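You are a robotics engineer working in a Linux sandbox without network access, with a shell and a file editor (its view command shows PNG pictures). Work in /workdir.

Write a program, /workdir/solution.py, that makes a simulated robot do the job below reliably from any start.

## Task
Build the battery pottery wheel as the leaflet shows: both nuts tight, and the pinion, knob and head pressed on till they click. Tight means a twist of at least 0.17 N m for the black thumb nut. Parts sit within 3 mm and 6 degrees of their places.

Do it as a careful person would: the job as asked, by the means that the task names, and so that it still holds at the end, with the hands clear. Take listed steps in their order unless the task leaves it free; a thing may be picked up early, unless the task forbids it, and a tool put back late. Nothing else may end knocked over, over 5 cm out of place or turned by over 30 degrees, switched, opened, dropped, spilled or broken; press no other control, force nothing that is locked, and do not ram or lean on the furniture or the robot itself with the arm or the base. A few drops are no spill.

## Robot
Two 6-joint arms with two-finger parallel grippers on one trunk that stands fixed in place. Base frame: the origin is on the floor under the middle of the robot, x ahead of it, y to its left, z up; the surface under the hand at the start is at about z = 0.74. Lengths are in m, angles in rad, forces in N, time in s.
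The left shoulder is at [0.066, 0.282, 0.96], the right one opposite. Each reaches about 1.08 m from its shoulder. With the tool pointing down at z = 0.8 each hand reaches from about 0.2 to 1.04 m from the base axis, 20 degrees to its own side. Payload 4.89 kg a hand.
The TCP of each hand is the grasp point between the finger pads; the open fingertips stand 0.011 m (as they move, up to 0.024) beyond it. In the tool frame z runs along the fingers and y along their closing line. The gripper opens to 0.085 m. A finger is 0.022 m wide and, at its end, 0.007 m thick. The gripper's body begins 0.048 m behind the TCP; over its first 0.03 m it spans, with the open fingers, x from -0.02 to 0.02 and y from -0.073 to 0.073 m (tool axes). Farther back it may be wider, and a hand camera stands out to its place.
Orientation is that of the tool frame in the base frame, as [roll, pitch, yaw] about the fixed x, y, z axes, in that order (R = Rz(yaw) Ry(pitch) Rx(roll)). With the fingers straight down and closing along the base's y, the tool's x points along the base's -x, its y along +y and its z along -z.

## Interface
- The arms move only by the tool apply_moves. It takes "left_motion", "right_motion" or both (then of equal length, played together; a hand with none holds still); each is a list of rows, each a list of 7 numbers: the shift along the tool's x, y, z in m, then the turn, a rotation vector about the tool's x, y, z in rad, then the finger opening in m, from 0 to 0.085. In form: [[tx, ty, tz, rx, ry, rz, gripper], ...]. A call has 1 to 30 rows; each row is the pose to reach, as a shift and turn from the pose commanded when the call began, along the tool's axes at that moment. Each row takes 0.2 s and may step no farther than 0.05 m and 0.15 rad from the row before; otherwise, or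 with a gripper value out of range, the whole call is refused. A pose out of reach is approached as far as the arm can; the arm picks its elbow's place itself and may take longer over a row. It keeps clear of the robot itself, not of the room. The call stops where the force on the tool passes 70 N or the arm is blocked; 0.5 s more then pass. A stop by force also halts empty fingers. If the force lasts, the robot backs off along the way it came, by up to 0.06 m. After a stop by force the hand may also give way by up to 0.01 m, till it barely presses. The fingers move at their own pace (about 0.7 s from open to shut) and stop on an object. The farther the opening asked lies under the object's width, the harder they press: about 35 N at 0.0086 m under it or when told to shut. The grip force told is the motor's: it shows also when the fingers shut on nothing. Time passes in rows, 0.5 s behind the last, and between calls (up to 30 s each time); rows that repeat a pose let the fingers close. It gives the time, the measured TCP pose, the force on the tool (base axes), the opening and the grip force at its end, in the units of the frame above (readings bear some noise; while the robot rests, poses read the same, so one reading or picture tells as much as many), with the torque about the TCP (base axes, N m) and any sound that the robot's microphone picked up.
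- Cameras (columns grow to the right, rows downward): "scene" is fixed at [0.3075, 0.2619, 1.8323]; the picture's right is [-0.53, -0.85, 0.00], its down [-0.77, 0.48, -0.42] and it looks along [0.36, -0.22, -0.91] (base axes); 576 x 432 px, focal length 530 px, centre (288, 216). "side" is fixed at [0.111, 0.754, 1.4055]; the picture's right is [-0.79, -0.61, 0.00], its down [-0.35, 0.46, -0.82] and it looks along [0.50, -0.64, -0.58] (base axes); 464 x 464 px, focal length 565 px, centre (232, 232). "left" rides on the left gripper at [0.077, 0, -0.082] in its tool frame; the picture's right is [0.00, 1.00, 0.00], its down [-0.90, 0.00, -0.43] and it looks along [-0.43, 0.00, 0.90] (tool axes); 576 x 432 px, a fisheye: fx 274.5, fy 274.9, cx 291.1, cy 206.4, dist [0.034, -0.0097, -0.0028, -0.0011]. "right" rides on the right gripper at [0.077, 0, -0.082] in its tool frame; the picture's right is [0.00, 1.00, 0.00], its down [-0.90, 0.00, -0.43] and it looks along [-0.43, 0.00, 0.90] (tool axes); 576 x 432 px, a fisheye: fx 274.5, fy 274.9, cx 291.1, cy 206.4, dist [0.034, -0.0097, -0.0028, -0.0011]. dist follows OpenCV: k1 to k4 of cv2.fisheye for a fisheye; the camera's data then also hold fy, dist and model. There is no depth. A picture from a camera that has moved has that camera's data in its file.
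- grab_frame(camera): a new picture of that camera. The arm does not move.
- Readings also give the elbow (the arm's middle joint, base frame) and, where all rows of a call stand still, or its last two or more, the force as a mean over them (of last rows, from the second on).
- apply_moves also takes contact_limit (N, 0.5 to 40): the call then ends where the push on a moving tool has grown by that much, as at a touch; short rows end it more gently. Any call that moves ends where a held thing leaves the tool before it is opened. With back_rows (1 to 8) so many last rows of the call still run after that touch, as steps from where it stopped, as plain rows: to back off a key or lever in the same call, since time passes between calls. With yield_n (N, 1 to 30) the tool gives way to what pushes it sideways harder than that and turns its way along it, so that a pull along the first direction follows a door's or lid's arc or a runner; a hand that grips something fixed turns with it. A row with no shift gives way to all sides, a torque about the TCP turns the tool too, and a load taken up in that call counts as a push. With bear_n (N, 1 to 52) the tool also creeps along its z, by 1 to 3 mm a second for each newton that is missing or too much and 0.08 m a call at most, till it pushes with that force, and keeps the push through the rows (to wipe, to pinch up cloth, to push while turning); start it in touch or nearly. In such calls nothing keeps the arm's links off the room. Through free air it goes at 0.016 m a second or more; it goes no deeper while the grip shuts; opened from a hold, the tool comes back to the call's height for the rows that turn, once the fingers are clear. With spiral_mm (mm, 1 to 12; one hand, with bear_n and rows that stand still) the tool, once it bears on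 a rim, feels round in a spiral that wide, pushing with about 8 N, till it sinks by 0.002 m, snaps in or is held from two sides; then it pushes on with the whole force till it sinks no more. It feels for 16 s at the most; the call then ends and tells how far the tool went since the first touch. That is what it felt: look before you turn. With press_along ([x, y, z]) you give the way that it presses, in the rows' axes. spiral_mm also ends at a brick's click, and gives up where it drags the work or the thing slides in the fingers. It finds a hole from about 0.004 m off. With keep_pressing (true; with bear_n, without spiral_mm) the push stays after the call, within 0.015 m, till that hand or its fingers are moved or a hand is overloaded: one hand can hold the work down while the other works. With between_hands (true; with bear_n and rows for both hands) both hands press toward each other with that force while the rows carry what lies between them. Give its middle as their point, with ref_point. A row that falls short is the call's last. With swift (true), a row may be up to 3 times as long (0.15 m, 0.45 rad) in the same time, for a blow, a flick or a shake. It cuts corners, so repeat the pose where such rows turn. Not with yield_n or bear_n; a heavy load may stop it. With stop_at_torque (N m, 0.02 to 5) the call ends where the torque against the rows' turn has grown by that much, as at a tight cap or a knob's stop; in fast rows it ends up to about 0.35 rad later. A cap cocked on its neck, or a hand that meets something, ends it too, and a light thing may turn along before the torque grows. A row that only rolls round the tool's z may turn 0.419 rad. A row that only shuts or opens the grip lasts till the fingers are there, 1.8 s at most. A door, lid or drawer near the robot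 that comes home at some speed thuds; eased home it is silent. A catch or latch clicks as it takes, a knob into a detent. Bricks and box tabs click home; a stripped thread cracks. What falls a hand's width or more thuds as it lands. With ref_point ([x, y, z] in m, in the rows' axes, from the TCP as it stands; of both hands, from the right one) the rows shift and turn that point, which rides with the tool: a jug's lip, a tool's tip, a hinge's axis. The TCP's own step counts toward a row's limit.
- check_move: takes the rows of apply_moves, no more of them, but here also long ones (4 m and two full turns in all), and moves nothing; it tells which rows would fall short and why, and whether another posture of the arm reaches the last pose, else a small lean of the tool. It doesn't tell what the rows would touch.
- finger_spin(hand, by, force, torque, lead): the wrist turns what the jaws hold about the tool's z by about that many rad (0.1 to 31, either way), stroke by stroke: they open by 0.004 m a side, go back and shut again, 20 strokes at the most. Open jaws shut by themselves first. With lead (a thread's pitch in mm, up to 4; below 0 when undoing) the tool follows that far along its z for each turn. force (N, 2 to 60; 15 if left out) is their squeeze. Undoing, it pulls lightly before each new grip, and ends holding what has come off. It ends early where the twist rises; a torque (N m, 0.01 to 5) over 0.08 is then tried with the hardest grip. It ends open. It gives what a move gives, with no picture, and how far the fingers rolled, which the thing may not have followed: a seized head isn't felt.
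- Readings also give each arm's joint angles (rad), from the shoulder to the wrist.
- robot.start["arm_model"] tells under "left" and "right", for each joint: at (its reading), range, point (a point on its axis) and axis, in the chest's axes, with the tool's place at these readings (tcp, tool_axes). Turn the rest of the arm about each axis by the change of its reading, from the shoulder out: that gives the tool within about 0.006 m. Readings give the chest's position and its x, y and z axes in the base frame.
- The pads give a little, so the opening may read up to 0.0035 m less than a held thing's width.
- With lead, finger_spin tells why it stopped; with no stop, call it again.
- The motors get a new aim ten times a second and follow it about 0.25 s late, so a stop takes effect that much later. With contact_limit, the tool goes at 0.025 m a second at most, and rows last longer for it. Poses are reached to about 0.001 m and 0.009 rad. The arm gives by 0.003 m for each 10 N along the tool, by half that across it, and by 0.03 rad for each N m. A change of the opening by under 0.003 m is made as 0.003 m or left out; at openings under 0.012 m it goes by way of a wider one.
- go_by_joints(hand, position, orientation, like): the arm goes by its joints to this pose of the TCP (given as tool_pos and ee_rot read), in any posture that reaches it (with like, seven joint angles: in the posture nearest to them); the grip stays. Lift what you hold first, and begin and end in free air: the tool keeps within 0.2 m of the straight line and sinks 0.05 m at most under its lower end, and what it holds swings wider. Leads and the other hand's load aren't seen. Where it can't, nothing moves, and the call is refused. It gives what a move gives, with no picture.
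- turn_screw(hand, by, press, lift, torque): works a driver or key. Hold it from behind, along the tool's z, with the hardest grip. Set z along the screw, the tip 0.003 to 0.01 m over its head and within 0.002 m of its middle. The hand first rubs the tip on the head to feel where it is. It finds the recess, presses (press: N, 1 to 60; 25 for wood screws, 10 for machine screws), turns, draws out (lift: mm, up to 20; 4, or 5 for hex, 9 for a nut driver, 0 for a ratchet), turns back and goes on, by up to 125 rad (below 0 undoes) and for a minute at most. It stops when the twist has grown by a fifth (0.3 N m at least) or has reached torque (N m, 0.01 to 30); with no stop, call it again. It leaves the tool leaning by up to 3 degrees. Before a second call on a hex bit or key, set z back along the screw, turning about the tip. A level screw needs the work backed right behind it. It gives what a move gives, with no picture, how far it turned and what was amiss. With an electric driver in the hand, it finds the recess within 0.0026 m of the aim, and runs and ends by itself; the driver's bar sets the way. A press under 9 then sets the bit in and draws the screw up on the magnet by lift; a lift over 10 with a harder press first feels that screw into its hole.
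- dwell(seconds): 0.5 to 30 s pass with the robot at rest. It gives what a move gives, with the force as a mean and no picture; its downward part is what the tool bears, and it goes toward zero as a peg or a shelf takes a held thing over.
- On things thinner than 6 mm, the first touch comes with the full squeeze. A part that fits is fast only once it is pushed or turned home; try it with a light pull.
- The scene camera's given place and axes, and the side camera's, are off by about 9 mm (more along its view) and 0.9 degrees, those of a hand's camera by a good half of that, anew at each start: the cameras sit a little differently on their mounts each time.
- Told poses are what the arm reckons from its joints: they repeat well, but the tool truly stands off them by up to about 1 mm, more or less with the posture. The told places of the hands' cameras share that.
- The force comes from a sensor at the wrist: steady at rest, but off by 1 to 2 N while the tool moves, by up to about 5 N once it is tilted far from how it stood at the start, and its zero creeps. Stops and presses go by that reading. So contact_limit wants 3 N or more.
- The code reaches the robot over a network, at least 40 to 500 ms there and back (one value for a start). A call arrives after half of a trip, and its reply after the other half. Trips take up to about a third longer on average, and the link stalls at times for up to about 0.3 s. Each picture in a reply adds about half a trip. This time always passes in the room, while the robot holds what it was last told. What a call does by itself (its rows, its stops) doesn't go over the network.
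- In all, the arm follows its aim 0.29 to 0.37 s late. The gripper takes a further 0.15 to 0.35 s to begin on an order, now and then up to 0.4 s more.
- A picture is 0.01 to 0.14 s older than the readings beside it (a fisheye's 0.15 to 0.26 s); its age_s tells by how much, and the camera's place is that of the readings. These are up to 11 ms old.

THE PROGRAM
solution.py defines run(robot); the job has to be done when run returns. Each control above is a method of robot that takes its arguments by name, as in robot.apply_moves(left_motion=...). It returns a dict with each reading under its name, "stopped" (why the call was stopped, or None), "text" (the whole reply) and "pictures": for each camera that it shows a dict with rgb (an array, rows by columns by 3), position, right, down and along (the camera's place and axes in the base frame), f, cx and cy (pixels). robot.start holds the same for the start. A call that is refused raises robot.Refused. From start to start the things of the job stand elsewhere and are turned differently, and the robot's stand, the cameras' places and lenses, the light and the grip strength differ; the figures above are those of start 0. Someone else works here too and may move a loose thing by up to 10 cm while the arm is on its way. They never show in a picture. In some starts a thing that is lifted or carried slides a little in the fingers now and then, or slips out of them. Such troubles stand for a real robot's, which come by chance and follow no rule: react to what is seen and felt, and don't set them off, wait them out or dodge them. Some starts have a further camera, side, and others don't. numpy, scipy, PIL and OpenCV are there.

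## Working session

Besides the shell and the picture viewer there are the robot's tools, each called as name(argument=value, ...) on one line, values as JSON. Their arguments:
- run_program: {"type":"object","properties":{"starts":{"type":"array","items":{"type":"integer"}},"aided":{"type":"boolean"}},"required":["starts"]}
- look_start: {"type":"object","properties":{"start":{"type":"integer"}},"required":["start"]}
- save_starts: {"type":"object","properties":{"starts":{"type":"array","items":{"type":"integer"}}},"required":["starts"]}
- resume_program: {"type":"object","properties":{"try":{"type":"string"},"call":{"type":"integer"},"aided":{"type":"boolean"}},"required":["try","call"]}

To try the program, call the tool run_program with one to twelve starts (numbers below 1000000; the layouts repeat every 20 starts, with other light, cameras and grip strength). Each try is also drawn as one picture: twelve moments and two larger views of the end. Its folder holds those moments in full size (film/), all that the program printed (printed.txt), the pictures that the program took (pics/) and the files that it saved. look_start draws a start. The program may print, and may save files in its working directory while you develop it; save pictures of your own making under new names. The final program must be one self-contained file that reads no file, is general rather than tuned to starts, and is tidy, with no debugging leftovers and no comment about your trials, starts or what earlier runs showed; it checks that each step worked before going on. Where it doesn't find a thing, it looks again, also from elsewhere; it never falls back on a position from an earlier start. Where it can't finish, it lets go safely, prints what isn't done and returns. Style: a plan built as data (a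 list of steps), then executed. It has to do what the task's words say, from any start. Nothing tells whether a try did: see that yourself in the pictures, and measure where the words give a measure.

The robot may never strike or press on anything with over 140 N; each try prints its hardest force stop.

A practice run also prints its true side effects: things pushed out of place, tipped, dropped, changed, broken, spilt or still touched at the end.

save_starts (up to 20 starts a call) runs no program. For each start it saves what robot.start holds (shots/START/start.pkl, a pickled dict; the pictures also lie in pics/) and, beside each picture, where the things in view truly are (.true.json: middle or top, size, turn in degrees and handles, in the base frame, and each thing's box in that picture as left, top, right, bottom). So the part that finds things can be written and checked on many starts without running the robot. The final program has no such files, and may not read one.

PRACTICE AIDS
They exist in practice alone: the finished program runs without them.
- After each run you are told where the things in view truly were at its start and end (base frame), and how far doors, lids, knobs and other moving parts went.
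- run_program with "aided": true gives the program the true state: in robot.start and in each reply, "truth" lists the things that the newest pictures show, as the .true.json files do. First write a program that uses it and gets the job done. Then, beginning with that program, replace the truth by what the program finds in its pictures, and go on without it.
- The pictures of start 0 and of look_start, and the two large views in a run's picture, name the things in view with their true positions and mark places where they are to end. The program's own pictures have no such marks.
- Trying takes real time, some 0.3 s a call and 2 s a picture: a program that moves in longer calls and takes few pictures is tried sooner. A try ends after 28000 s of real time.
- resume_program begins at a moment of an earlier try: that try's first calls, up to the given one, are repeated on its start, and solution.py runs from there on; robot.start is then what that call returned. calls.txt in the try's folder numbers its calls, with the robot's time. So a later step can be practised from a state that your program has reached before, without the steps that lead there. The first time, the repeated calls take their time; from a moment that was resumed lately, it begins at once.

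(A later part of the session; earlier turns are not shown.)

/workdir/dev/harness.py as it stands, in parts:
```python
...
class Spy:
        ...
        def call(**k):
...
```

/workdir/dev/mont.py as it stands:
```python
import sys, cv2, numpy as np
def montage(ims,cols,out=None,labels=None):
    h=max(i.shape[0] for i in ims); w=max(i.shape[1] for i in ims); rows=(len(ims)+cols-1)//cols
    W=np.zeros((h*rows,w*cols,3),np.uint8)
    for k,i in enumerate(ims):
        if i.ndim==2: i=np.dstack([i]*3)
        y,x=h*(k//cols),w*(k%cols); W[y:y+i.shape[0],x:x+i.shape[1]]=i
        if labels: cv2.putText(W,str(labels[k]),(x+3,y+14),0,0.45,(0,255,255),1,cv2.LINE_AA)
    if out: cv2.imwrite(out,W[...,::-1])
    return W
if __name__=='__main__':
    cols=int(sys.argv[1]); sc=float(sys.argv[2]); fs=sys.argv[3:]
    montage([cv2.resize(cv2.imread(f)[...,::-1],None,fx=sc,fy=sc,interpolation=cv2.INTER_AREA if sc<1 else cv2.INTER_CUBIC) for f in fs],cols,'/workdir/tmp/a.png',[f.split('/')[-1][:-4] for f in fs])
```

```bash
cd /workdir/runs/007_start0; cat notes.txt
```

```text
[15 30s p7] calibrated left 0.55 [ 0.6 -6.9 1.7 -11.6 5.7 5. ] 0.0006288
[30 59s p14] calibrated right 0.61 [ -2. 0.5 9.8 -6.8 -14.7 -3.4] 0.0001363
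[32 65s p15] way speed control left 8.87
[35 74s p16] part speed control 0.63 [-0.1 -0. 0. 0. 0. -1. ]
[39 81s p17] part speed control 0.36 [0.2 0.4 0. 0. 0. 2. ]
[39 81s p17] held None 0.0239 [ -0.6 0.3 32.9 3137.5 -6.2 3.4]
[39 81s p17] part speed control 0.41 [ -1. -0.4 -0.4 -13.1 25.1 12.5]
[43 89s p18] part speed control 0.32 [ 1.2 -0.3 2. -8.5 20.1 5.3]
[43 89s p18] chassis 0.50 [0.2 0.5 0. 0. 0. 0.5]
[45 93s p18] down stopped in row 1 (left hand): the force on the tool changed by as much [ 0.2 -0.3 1. 2.5 -0.8 -3. ] [0.2 0.2 1.3]
[48 96s p19] chassis 0.51 [-0.4 0.2 0. 0. 0. -0.2]
[48 96s p19] part speed control 0.55 [ 1.4 0.1 2.8 0. 0. -17.9]
[48 96s p19] part speed control 0.50 [ -0.1 0.1 0. 0. 0. -15.5]
[48 96s p19] way battery pack right 9.60
[52 107s p20] part battery pack 0.002005 [ -1.6 -0.2 0. 0. 0. -46.5]
[56 112s p21] part battery pack 0.004536 [-1. -0. 0. 0. 0. 2.4]
[56 112s p21] held None 0 [ 0.6 -0. 33.8 4.3 3140.2 3.6]
[56 112s p21] part battery pack 0.008073 [ -0.3 0.1 -0.2 -13.9 -26.6 29.7]
[59 118s p22] part battery pack 0.26 [ -1.4 -1.9 1. -45.4 12.6 -9.6]
[59 118s p22] chassis 0.59 [ 0. -0.3 0. 0. 0. -2.8]
[61 121s p22] down None [-0. -0. -2. -0. -0. -0.] [-0.2 0.4 0.2]
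[64 124s p23] chassis 0.46 [0.4 0.3 0. 0. 0. 1.9]
[64 124s p23] part battery pack 0.09922 [-1.6 -1.5 4.6 0. 0. -7.8]
[64 124s p23] part battery pack 0.06604 [ 1.7 -1.7 0. 0. 0. -65.6]
[64 124s p23] way motor left 6.27
[67 134s p24] part motor 0.47 [-0. -0.3 0. 0. 0. 0. ]
[71 140s p25] part motor 0.32 [ 0.2 -0.1 0. 0. 0. 0. ]
[71 140s p25] held None 0.0258 [ 0.  0.2 36.2 6. 3139.3 -7.9]
[71 140s p25] part motor 0.37 [ 0.2 0. 0.3 0.9 -34.6 -0. ]
[74 145s p26] part motor 0.32 [ 4.2 -0.2 -2.8 -1.4 -72. -0. ]
[74 145s p26] chassis 0.44 [ 0.8 -1.5 0. 0. 0. 1.9]
[76 148s p26] down stopped in row 1 (left hand): the force on the tool changed by as much [-0.1 -0. 1. 1.4 -0.2 -0.1] [ 0. -0.2 1.6]
[79 151s p27] chassis 0.44 [-0.2 0. 0. 0. 0. -0.3]
[79 151s p27] part motor 0.48 [-1.8 0.1 2.6 0. 0. -0. ]
[79 151s p27] part motor 0.39 [-0.2 0.1 0. 0. 0. -0. ]
[79 151s p27] way pinion left 4.08
[81 155s p28] part pinion 0.34 [-0.7 -0.6 0. 0. 0. 24.9]
[85 160s p29] part pinion 0.14 [ -0.1 0.2 0. 0. 0. -21.5]
[85 160s p29] held None 0.0148 [ 0.2 -0.1 34. -831.8 3026.3 3.6]
[85 160s p29] part pinion 0.15 [ -0.1 -0.6 1.2 -1.1 -33. -15.8]
[88 165s p30] part pinion 0.14 [ 1. 1.1 -1.3 -12.1 -6.9 32.4]
[88 165s p30] chassis 0.49 [ 0.1 0.9 0. 0. 0. -1.9]
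[90 168s p30] down stopped in row 1 (left hand): the force on the tool changed by as much [ 0. 0.6 7.5 1.7 -7.5 0.9] [0. 0. 0.8]
[91 170s p30] pressed 12 [ 0.2 0.9 7.2 0.6 -5.8 0.9] [-2.7 1. 12.5]
[92 172s p30] pressed 24 [ 0.7 1. 0.5 2.7 -9.2 0.9] [-4.2 1.7 22.9]
[93 174s p30] pressed 36 [ 0.8 1.1 -1.7 5.1 -11.3 -0.1] [-5.2 1.6 33.3]
[96 178s p31] chassis 0.47 [ 0.1 -0.1 0. 0. 0. 0.1]
[96 178s p31] part pinion 0.31 [-0.1 -0. 1.1 0. 0. 1.2]
[96 178s p31] part pinion 0.30 [0.6 0.4 0. 0. 0. 3.6]
[96 178s p31] way thrust bearing left 4.75
[98 182s p32] part thrust bearing 0.72 [-0.4 -0.1 0. 0. 0. -0. ]
[102 186s p33] part thrust bearing 0.66 [ 0.6 0.1 0. 0. 0. -0. ]
[102 186s p33] held None 0.0232 [ 0.  0.1 25.9 409.7 3111. -6.6]
[102 186s p33] part thrust bearing 0.67 [ 0.3 -0.1 -0.2 -7. -13. -0. ]
[105 191s p34] part thrust bearing 0.71 [ 1.1 -0.4 -1.1 -11.1 -35.3 0. ]
[105 191s p34] chassis 0.41 [-0.2 -0.1 0. 0. 0. 0.9]
[107 195s p34] down stopped in row 1 (left hand): the force on the tool changed by as much [ 0.2 -0.3 0.6 -0.9 4.2 0.2] [0. 0.1 1.6]
[110 198s p35] chassis 0.42 [ 0.1 0.2 0. 0. 0. -0.7]
[110 198s p35] part thrust bearing 0.69 [-0.5 0. 1.6 0. 0. -0. ]
[110 198s p35] part thrust bearing 0.62 [ 0.4 -0.2 0. 0. 0. -0. ]
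[110 198s p35] way spacer sleeve left 5.40
[112 203s p36] part spacer sleeve 0.70 [ 0.3 -0.2 0. 0. 0. 0. ]
[116 208s p37] part spacer sleeve 0.40 [-0. -0.3 0. 0. 0. 0. ]
[116 208s p37] held None 0.0148 [ -0.6  0.1 39.6 -3141.6  3.1 -5.2]
[116 208s p37] part spacer sleeve 0.44 [ 0.7 0.1 1.3 5.7 24.9 0. ]
[119 214s p38] part spacer sleeve 0.51 [-0.1 -0. 0.3 1.7 13.7 0. ]
[119 214s p38] chassis 0.46 [-0.1 -0.3 0. 0. 0. 0.2]
[121 219s p38] down None [-0. -0. -2. 0. 0. 0.] [-1.8 0.5 8.1]
[124 222s p39] chassis 0.46 [-0.3 0.1 0. 0. 0. -1.1]
[124 222s p39] part spacer sleeve 0.55 [0.8 0.2 2.6 0. 0. 0. ]
[124 222s p39] part spacer sleeve 0.52 [-0.7 0.2 0. 0. 0. 0. ]
[124 222s p39] way idler gear left 4.94
[126 226s p40] part idler gear 0.45 [ 0.5 -1. 0. 0. 0. -6.6]
[130 231s p41] part idler gear 0.29 [-1. 0.4 0. 0. 0. 19.2]
[130 231s p41] held None 0.016 [ -0.9  0.2 34.1 2705.9 -1595.9 -0.9]
[130 231s p41] part idler gear 0.29 [-0.2 0.2 0.1 13.2 18.7 6.3]
[133 235s p42] part idler gear 0.42 [ -0.5 2. -1.4 59.2 13.6 -22. ]
[133 235s p42] chassis 0.47 [0.4 0.1 0. 0. 0. 0.5]
[135 239s p42] down stopped in row 1 (left hand): the force on the tool changed by as much [-0.6 0.5 0.7 -2.9 -0. -2.9] [0.1 0. 1.3]
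[138 242s p43] chassis 0.48 [ 0.1 -0.1 0. 0. 0. 0.2]
[138 242s p43] part idler gear 0.53 [ -0.8 1.6 -1.7 0. 0. -24.7]
[138 242s p43] part idler gear 0.50 [ -0.3 0.7 0. 0. 0. -24.6]
[138 242s p43] way spindle gear right 4.13
[141 251s p44] part spindle gear 0.46 [0.6 1.3 0. 0. 0. 4. ]
[145 257s p45] part spindle gear 0.22 [-0.4 -0. 0. 0. 0. -3.9]
[145 257s p45] held None 0.016 [ 0.2 -0.2 46.9 -3112.6 -410.6 11.3]
[145 257s p45] part spindle gear 0.25 [ -2.9 -0.5 -4.4 15.4 -10.1 -10.3]
[148 262s p46] part spindle gear 0.29 [ -2.4 -1.5 -3.8 -10.7 -10.5 23.8]
[148 262s p46] chassis 0.60 [-0.6 0.5 0. 0. 0. -1.3]
[150 265s p46] down None [-0. 0. -2. 0. 0. 0.] [-1.2 -1.3 6.9]
[153 268s p47] chassis 0.58 [-0.1 -0.1 0. 0. 0. -0.2]
[153 268s p47] part spindle gear 0.49 [0.3 0. 0.9 0. 0. 5.3]
[153 268s p47] part spindle gear 0.50 [-0.2 -0.1 0. 0. 0. 5.3]
[153 268s p47] way cover left 4.11
[156 279s p48] part cover 0.61 [ 0.2 0.4 0. 0. 0. -9.1]
[160 285s p49] part cover 0.58 [-0.2 -0. 0. 0. 0. -0. ]
[160 285s p49] held None 0.0357 [ 17.5 30.2 79. -2713.8 -1573.1 -6.6]
[160 285s p49] part cover 0.58 [-0. -0. 0. -0.1 -0.7 0.3]
[163 291s p50] chassis 0.51 [1. 0.2 0. 0. 0. 5.1]
[165 294s p51] part cover 0.49 [-0. 0.2 0. -1.9 -2.3 4.9]
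[167 300s p51] down None [ 0. 0. -2. 0. -0. 0.] [-0.9 0.9 5.9]
[170 303s p52] chassis 0.39 [-0.1 -0.2 0. 0. 0. 1.4]
[170 303s p52] part cover 0.54 [-0.1 0.2 1.3 0. 0. 1.3]
[170 303s p52] part cover 0.39 [ 0.3 -0.1 0. 0. 0. 0.6]
[170 303s p52] way speed knob left 5.17
[172 307s p53] part speed knob 0.54 [ 1.2 0.5 0. 0. 0. -0. ]
[176 312s p54] part speed knob 0.37 [-0.2 -0.3 0. 0. 0. -0. ]
[176 312s p54] held None 0.0255 [ 0.1 0.4 27.1 2898. 1200.3 3.7]
[176 312s p54] part speed knob 0.39 [ -0.1 -0.4 -0.3 -22.7 -11.2 -0. ]
[179 317s p55] part speed knob 0.29 [ -0.7 -0.9 -1.3 -20.3 0.5 -0. ]
[179 317s p55] chassis 0.51 [-0.5 -0.1 0. 0. 0. -0.5]
[181 320s p55] down stopped in row 1 (left hand): the force on the tool changed by as much [-0.1 0.1 3. -6.5 -3.6 -1.3] [-0.5 0.1 2. ]
[182 322s p55] pressed 12 [-0.5 -0.1 2.7 -7.9 -2.2 -1.3] [-1.6 0.3 12. ]
[183 324s p55] pressed 24 [-0.6 -0.5 1.7 -9.3 2. -0.2] [-2.4 0.4 23.8]
[184 326s p55] pressed 36 [ -1.5 -1.2 -4.3 -12. 6.4 -1.2] [-3.2 0.1 31.2]
[187 330s p56] chassis 0.40 [-0.1 -0.2 0. 0. 0. -0.9]
[187 330s p56] part speed knob 0.28 [0.8 1.7 3.7 0. 0. 0. ]
[187 330s p56] part speed knob 0.17 [-0.8 -0.1 0. 0. 0. 0. ]
[187 330s p56] way thumb nut right 6.72
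[190 338s p57] part thumb nut 0.68 [0.2 0.6 0. 0. 0. 0. ]
[194 343s p58] part thumb nut 0.56 [ 0. -0.6 0. 0. 0. 0. ]
[194 343s p58] held None 0.0239 [ 0.5 0.2 27.2 3111.1 418.4 -1.4]
[194 343s p58] part thumb nut 0.58 [-0.4 -0. -0.4 8.8 15.2 0. ]
[197 349s p59] part thumb nut 0.58 [-0.6 -0. -0.5 17. 33.1 0. ]
[197 349s p59] chassis 0.48 [-0.7 -0. 0. 0. 0. 0.4]
[199 352s p59] down stopped in row 1 (right hand): the force on the tool changed by as muc [-0.6 -0.4 7. -1.3 1.1 -0.4] [-0.4 -0.1 2.6]
[200 420s p59] spun [ -1.7 -0.2  5.6 14.9  2.5 -2602.6] [-0.1 0.3 0.6]
[201 485s p59] spun [ -1.8 -0.6  3.8  3.5 -7.4 -2593.6] [-0.1 -0.1 0.6]
[204 487s p60] chassis 0.60 [-0.4 -0.4 0. 0. 0. -2.4]
[204 487s p60] part thumb nut 0.71 [-0.6 -0.6 1.9 0. 0. 0. ]
[204 487s p60] part thumb nut 0.61 [0.2 0.1 0. 0. 0. 0. ]
[204 487s p60] way thumb nut right 6.83
[206 493s p61] part thumb nut 0.61 [ 0.5 -1.2 0. 0. 0. 0. ]
[210 498s p62] part thumb nut 0.60 [-0.8 0.1 0. 0. 0. 0. ]
[210 498s p62] held None 0.0247 [ -0.  0.2 27.1 2220.3 -2221.7  2.5]
[210 498s p62] part thumb nut 0.60 [ 0.1 0.3 -0.3 16. -21.5 0. ]
[213 503s p63] part thumb nut 0.52 [ 0.1 0.5 -0.5 23.5 -13. 0. ]
[213 503s p63] chassis 0.45 [ 0.8 0.5 0. 0. 0. -2.3]
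[215 506s p63] down stopped in row 1 (right hand): the force on the tool changed by as muc [ 0.8 -0.2 6.9 -4.4 1. 1. ] [0. 0.6 2.2]
[216 574s p63] spun [ 1.8 -0.5  4.8 18.8  6. -2435.1] [-0.2 0. 1. ]
[217 639s p63] spun [ 1.8 -0.2  3.4 -3.9 -6.2 -2598.2] [-0.5 0.2 0.5]
[220 642s p64] chassis 0.49 [-0.8 0. 0. 0. 0. -6.7]
[220 642s p64] part thumb nut 0.71 [ 0.3 0.7 1.9 0. 0. -0. ]
[220 642s p64] part thumb nut 0.60 [ 0.9 -0.2 0. 0. 0. -0. ]
[220 642s p64] way slip pan right 4.09
[222 647s p65] part slip pan 0.62 [-0.6 0.2 0. 0. 0. 0. ]
[226 653s p66] part slip pan 0.47 [-0.1 -0.2 0. 0. 0. 0. ]
[226 653s p66] held None 0.0429 [ -0.2 0.2 27.8 2487.2 1916. -2.3]
[226 653s p66] part slip pan 0.56 [-0.1 0.3 0.6 3.5 5.8 0. ]
[229 659s p67] chassis 0.54 [ 0.1 -0. 0. 0. 0. 2.4]
[231 661s p68] part slip pan 0.45 [-0.1 0.1 0.4 1.4 6.5 -0. ]
[231 661s p68] chassis 0.39 [-0.3 0.4 0. 0. 0. -3.9]
[233 666s p68] down stopped in row 1 (right hand): the force on the tool changed by as muc [-0.2 -1.1 0.7 -3.2 -0.1 0.6] [0. 0. 1.8]
[236 668s p69] chassis 0.33 [ 0.4 -0.2 0. 0. 0. 3.5]
[236 668s p69] part slip pan 0.57 [-0.1 0.1 0.9 0. 0. 0. ]
[236 668s p69] part slip pan 0.42 [-0.2 -0.3 0. 0. 0. 0. ]
[236 668s p69] way wheel head right 6.46
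[238 672s p70] part wheel head 0.61 [-0.1 -0.3 0. 0. 0. 0. ]
[242 678s p71] part wheel head 0.47 [-0.1 0.8 0. 0. 0. 0. ]
[242 678s p71] held None 0.0551 [ -0.  0.2 32.4 -410.6 3114. -2.7]
[242 678s p71] part wheel head 0.54 [ 1. 0.4 -1. 9.1 -15.9 0. ]
[245 683s p72] part wheel head 0.64 [ 1.6 0.6 -1.6 17.6 -20.5 -0. ]
[245 683s p72] chassis 0.33 [-0.2 0.3 0. 0. 0. -0.3]
[247 687s p72] down stopped in row 1 (right hand): the force on the tool changed by as muc [ 0. -0.3 6.7 -0.5 2.1 -0.8] [-0.4 0.1 0.3]
[248 689s p72] pressed 12 [ 0.3 -0.5 5.8 -2.2 0.6 -0.8] [-2.2 -2. 11.4]
[249 691s p72] pressed 24 [ 0.5 -0.5 1.2 -1.7 -1.4 -0.8] [-4.2 -3.3 21.9]
[250 693s p72] pressed 36 [ 1.6 -0.1 -0.1 -0. -15.4 -0.8] [-6.5 -4.1 34.4]
[253 696s p73] chassis 0.31 [ 0.1 -0.3 0. 0. 0. 0.5]
[253 696s p73] part wheel head 0.69 [-0.4 -0.3 0.8 0. 0. 0. ]
[253 696s p73] part wheel head 0.55 [ 0.1 -0.2 0. 0. 0. 0. ]
[253 696s p73] way guide post left 3.46
[256 707s p74] part guide post 0.39 [-0.8 0.4 0. 0. 0. 0. ]
[260 713s p75] part guide post 0.27 [ 0.4 -0.2 0. 0. 0. 0. ]
[260 713s p75] held None 0.0186 [ -0.7 -0. 54.5 415.8 3113.6 6.8]
[260 713s p75] part guide post 0.36 [ 1.7 -0.7 -3.3 -1.4 11. 0. ]
```

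View /workdir/runs/007_start0/film.png

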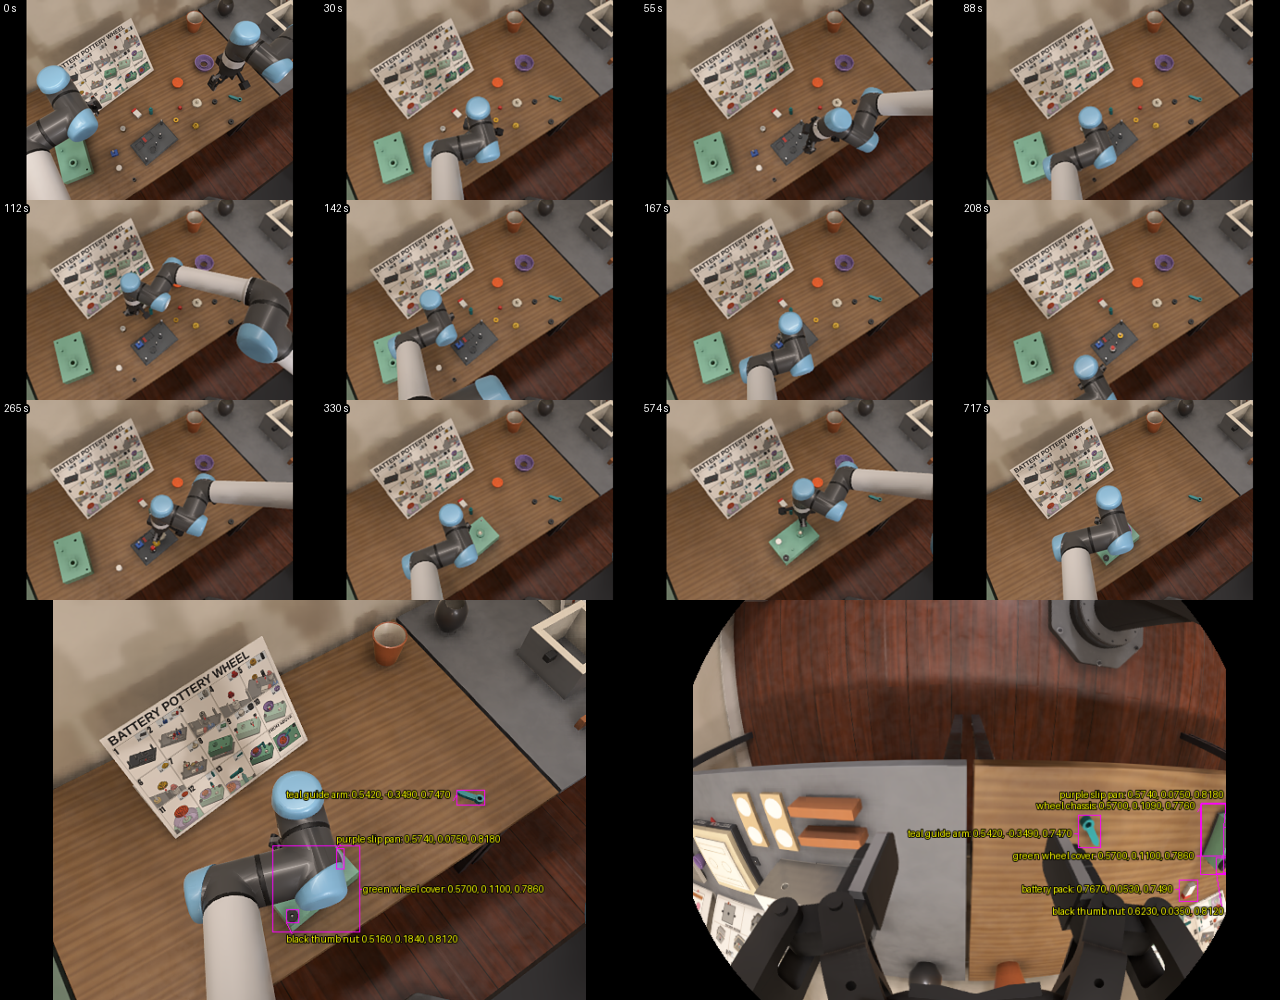

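```bash
cd /workdir/runs/007_start0; grep -E "^\[(9[0-3]|18[1-4]|199|20[01]|21[5-7]|24[7-9]|250|26[0-3]) " calls.log | cut -c1-900; grep -v "\[\] \[\]" calls.log | grep -vE "^\[(9[0-3]|18[1-4]|199|20[01]|21[5-7]|24[7-9]|250|26[0-3]) " | sed 's/p=.*g=//' | cut -c1-330 | head -20
```

```text
[90 168.2] apply_moves left {'left_motion': 1, 'contact_limit': 8} p=[0.5424, 0.135, 0.8252] F=[0.0, 0.0, 0.8] M=[0.02, 0.01, 0.02] w=0.0148 g=34.8 ["stopped in row 1 (left hand): the force on the tool changed by as much as was asked; the commanded pose now lies on the row's line, as far along as the tool got"] ['stopped in row 1 (left hand)']
[91 170.2] apply_moves left {'left_motion': 5, 'bear_n': 12} p=[0.5428, 0.1348, 0.8249] F=[-2.7, 1.0, 12.5] M=[0.06, 0.12, 0.02] w=0.0148 g=35.1 [] []
[92 172.2] apply_moves left {'left_motion': 5, 'bear_n': 24} p=[0.5429, 0.1344, 0.8182] F=[-4.2, 1.7, 22.9] M=[0.0, 0.15, 0.03] w=0.0148 g=34.9 ['heard: snap'] ['heard']
[93 174.2] apply_moves left {'left_motion': 5, 'bear_n': 36} p=[0.5429, 0.1344, 0.816] F=[-5.2, 1.6, 33.3] M=[-0.03, 0.13, 0.01] w=0.0148 g=34.6 [] []
[181 320.1] apply_moves left {'left_motion': 1, 'contact_limit': 8} p=[0.5911, 0.1748, 0.8362] F=[-0.5, 0.1, 2.0] M=[-0.03, -0.01, 0.02] w=0.0255 g=34.7 ["stopped in row 1 (left hand): the force on the tool changed by as much as was asked; the commanded pose now lies on the row's line, as far along as the tool got"] ['stopped in row 1 (left hand)']
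[182 322.1] apply_moves left {'left_motion': 5, 'bear_n': 12} p=[0.5915, 0.1747, 0.8359] F=[-1.6, 0.3, 12.0] M=[0.01, 0.05, 0.02] w=0.0255 g=34.6 [] []
[183 324.0] apply_moves left {'left_motion': 5, 'bear_n': 24} p=[0.5917, 0.175, 0.8349] F=[-2.4, 0.4, 23.8] M=[-0.05, 0.02, 0.02] w=0.0255 g=34.9 ['heard: snap'] ['heard']
[184 326.1] apply_moves left {'left_motion': 5, 'bear_n': 36} p=[0.5927, 0.175, 0.8289] F=[-3.2, 0.1, 31.2] M=[-0.06, 0.04, 0.04] w=0.0251 g=34.5 [] []
[199 352.0] apply_moves right {'right_motion': 1, 'contact_limit': 8} p=[0.5156, 0.184, 0.8384] F=[-0.4, -0.1, 2.6] M=[-0.07, 0.03, 0.01] w=0.0239 g=34.7 ["stopped in row 1 (right hand): the force on the tool changed by as much as was asked; the commanded pose now lies on the row's line, as far along as the tool got"] ['stopped in row 1 (right hand)']
[200 419.6] finger_spin right {'hand': 'right', 'by': 25, 'force': 20, 'torque': 0.25, 'lead': 1.0} p=[0.5161, 0.184, 0.837] F=[-0.1, 0.3, 0.6] M=[-0.06, -0.03, 0.0] w=0.0372 g=0.0 ['fingers rolled: 18.326', 'strokes: 7'] ['fingers rolled', 'strokes']
[201 484.8] finger_spin right {'hand': 'right', 'by': 25, 'force': 20, 'torque': 0.25, 'lead': 1.0} p=[0.516, 0.1841, 0.8352] F=[-0.1, -0.1, 0.6] M=[0.0, -0.04, -0.01] w=0.0372 g=0.1 ['fingers rolled: 15.708', 'strokes: 6'] ['fingers rolled', 'strokes']
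[215 506.4] apply_moves right {'right_motion': 1, 'contact_limit': 8} p=[0.6234, 0.0347, 0.8381] F=[0.0, 0.6, 2.2] M=[-0.1, -0.03, 0.03] w=0.0247 g=34.4 ["stopped in row 1 (right hand): the force on the tool changed by as much as was asked; the commanded pose now lies on the row's line, as far along as the tool got"] ['stopped in row 1 (right hand)']
[216 574.1] finger_spin right {'hand': 'right', 'by': 25, 'force': 20, 'torque': 0.25, 'lead': 1.0} p=[0.6228, 0.0341, 0.836] F=[-0.2, 0.0, 1.0] M=[-0.01, -0.05, 0.0] w=0.038 g=0.1 ['fingers rolled: 18.151', 'strokes: 7'] ['fingers rolled', 'strokes']
[217 639.1] finger_spin right {'hand': 'right', 'by': 25, 'force': 20, 'torque': 0.25, 'lead': 1.0} p=[0.6236, 0.034, 0.8346] F=[-0.5, 0.2, 0.5] M=[-0.03, -0.09, -0.02] w=0.038 g=0.0 ['fingers rolled: 15.882', 'strokes: 6'] ['fingers rolled', 'strokes']
[247 686.8] apply_moves right {'right_motion': 1, 'contact_limit': 8} p=[0.5732, 0.074, 0.8607] F=[-0.4, 0.1, 0.3] M=[-0.06, -0.06, 0.0] w=0.0551 g=34.9 ["stopped in row 1 (right hand): the force on the tool changed by as much as was asked; the commanded pose now lies on the row's line, as far along as the tool got"] ['stopped in row 1 (right hand)']
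[248 688.8] apply_moves right {'right_motion': 5, 'bear_n': 12} p=[0.5735, 0.074, 0.8598] F=[-2.2, -2.0, 11.4] M=[-0.09, 0.07, 0.0] w=0.0551 g=34.8 [] []
[249 690.8] apply_moves right {'right_motion': 5, 'bear_n': 24} p=[0.5736, 0.074, 0.8552] F=[-4.2, -3.3, 21.9] M=[-0.16, 0.08, 0.0] w=0.0551 g=35.1 ['heard: snap'] ['heard']
[250 692.7] apply_moves right {'right_motion': 5, 'bear_n': 36} p=[0.5741, 0.0746, 0.8539] F=[-6.5, -4.1, 34.4] M=[-0.06, 0.04, -0.02] w=0.0551 g=34.4 [] []
[261 714.6] apply_moves left {'left_motion': 1} p=[0.7029, 0.0442, 0.814] F=[0.1, 0.6, -0.1] M=[-0.1, 0.04, 0.01] w=0.0186 g=35.1 [] []
[262 717.1] apply_moves left {'left_motion': 11} p=[0.5812, 0.1131, 0.9219] F=[0.4, 0.2, 0.2] M=[-0.03, 0.08, 0.02] w=0.0 g=28.0 ['heard: thud', 'stopped in row 8 (left hand): the held thing left the tool; the commanded pose is now the measured one'] ['heard', 'stopped in row 8 (left hand)']
[45 92.6] apply_moves left {'left_motion': 1, 'contact_limit': 8} 34.8 ["stopped in row 1 (left hand): the force on the tool changed by as much as was asked; the commanded pose now lies on the row's line, as far along as the tool got"] ['stopped in row 1 (left hand)']
[76 148.2] apply_moves left {'left_motion': 1, 'contact_limit': 8} 34.8 ["stopped in row 1 (left hand): the force on the tool changed by as much as was asked; the commanded pose now lies on the row's line, as far along as the tool got"] ['stopped in row 1 (left hand)']
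[107 195.2] apply_moves left {'left_motion': 1, 'contact_limit': 8} 34.9 ["stopped in row 1 (left hand): the force on the tool changed by as much as was asked; the commanded pose now lies on the row's line, as far along as the tool got"] ['stopped in row 1 (left hand)']
[135 239.1] apply_moves left {'left_motion': 1, 'contact_limit': 8} 35.1 ["stopped in row 1 (left hand): the force on the tool changed by as much as was asked; the commanded pose now lies on the row's line, as far along as the tool got"] ['stopped in row 1 (left hand)']
[233 665.7] apply_moves right {'right_motion': 1, 'contact_limit': 8} 34.4 ["stopped in row 1 (right hand): the force on the tool changed by as much as was asked; the commanded pose now lies on the row's line, as far along as the tool got"] ['stopped in row 1 (right hand)']
```

```bash
cd /workdir/runs/007_start0; python3 ../../dev/mont.py 9 0.66 ov/*.jpg; ls pics | tail -3
```

```text
297_left.png
302_left.json
302_left.png
```

View /workdir/tmp/a.png

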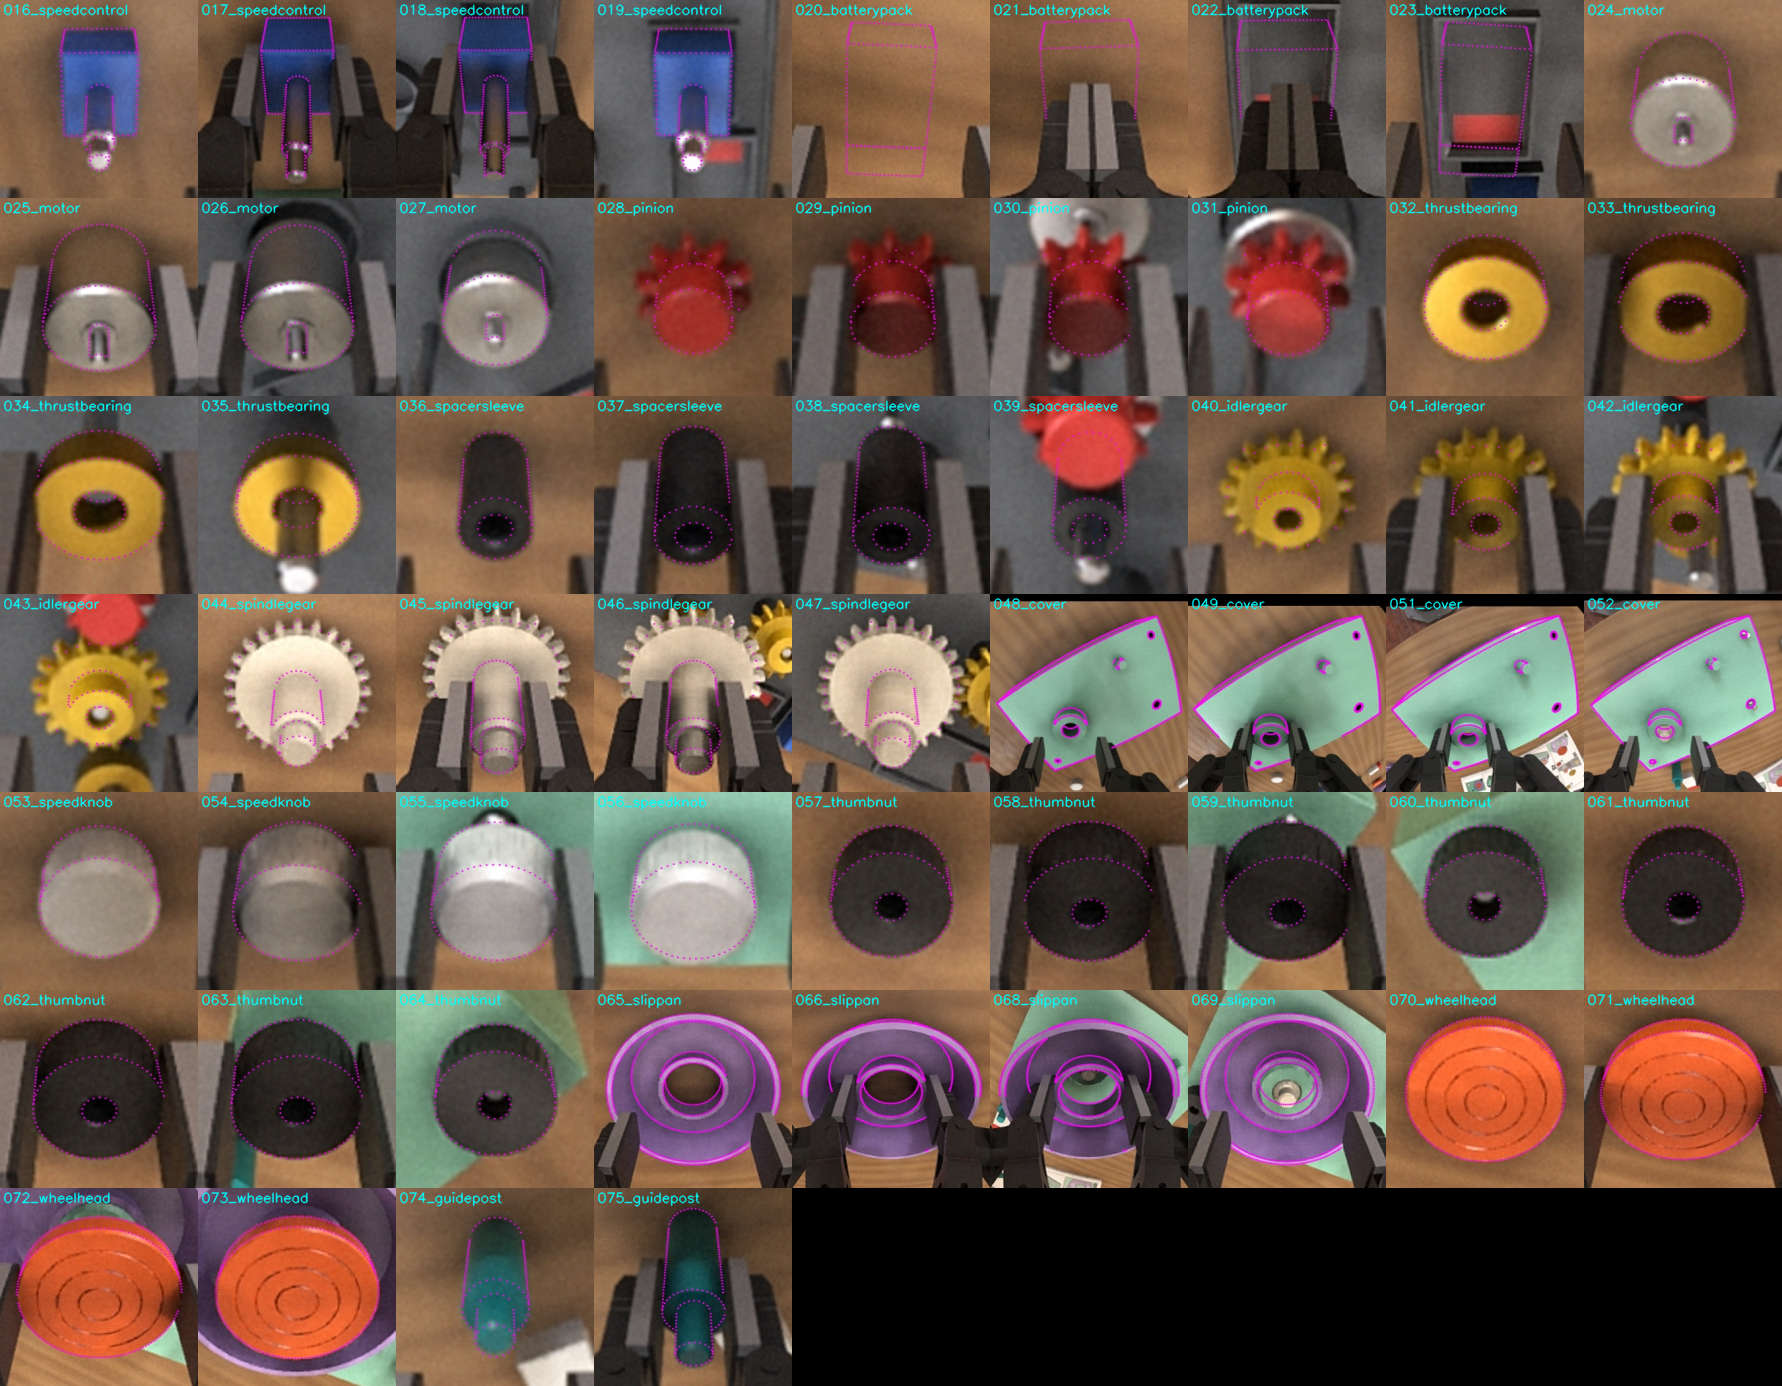

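```bash
cd /workdir
python3 - <<'E'
import cv2,sys,glob
sys.path.insert(0,'dev')
from mont import montage
ims=[cv2.resize(cv2.imread(f)[...,::-1],None,fx=1.5,fy=1.5,interpolation=cv2.INTER_CUBIC) for f in ['start0/pics/000_side.png']+sorted(glob.glob('runs/007_start0/film/*'))[2:3]]
montage(ims,2,'tmp/a.png'); print(sorted(glob.glob('runs/007_start0/film/*')))
E
```

```text
['runs/007_start0/film/00_0s.png', 'runs/007_start0/film/01_30s.png', 'runs/007_start0/film/02_55s.png', 'runs/007_start0/film/03_88s.png', 'runs/007_start0/film/04_112s.png', 'runs/007_start0/film/05_142s.png', 'runs/007_start0/film/06_167s.png', 'runs/007_start0/film/07_208s.png', 'runs/007_start0/film/08_265s.png', 'runs/007_start0/film/09_330s.png', 'runs/007_start0/film/10_574s.png', 'runs/007_start0/film/11_717s.png']
```

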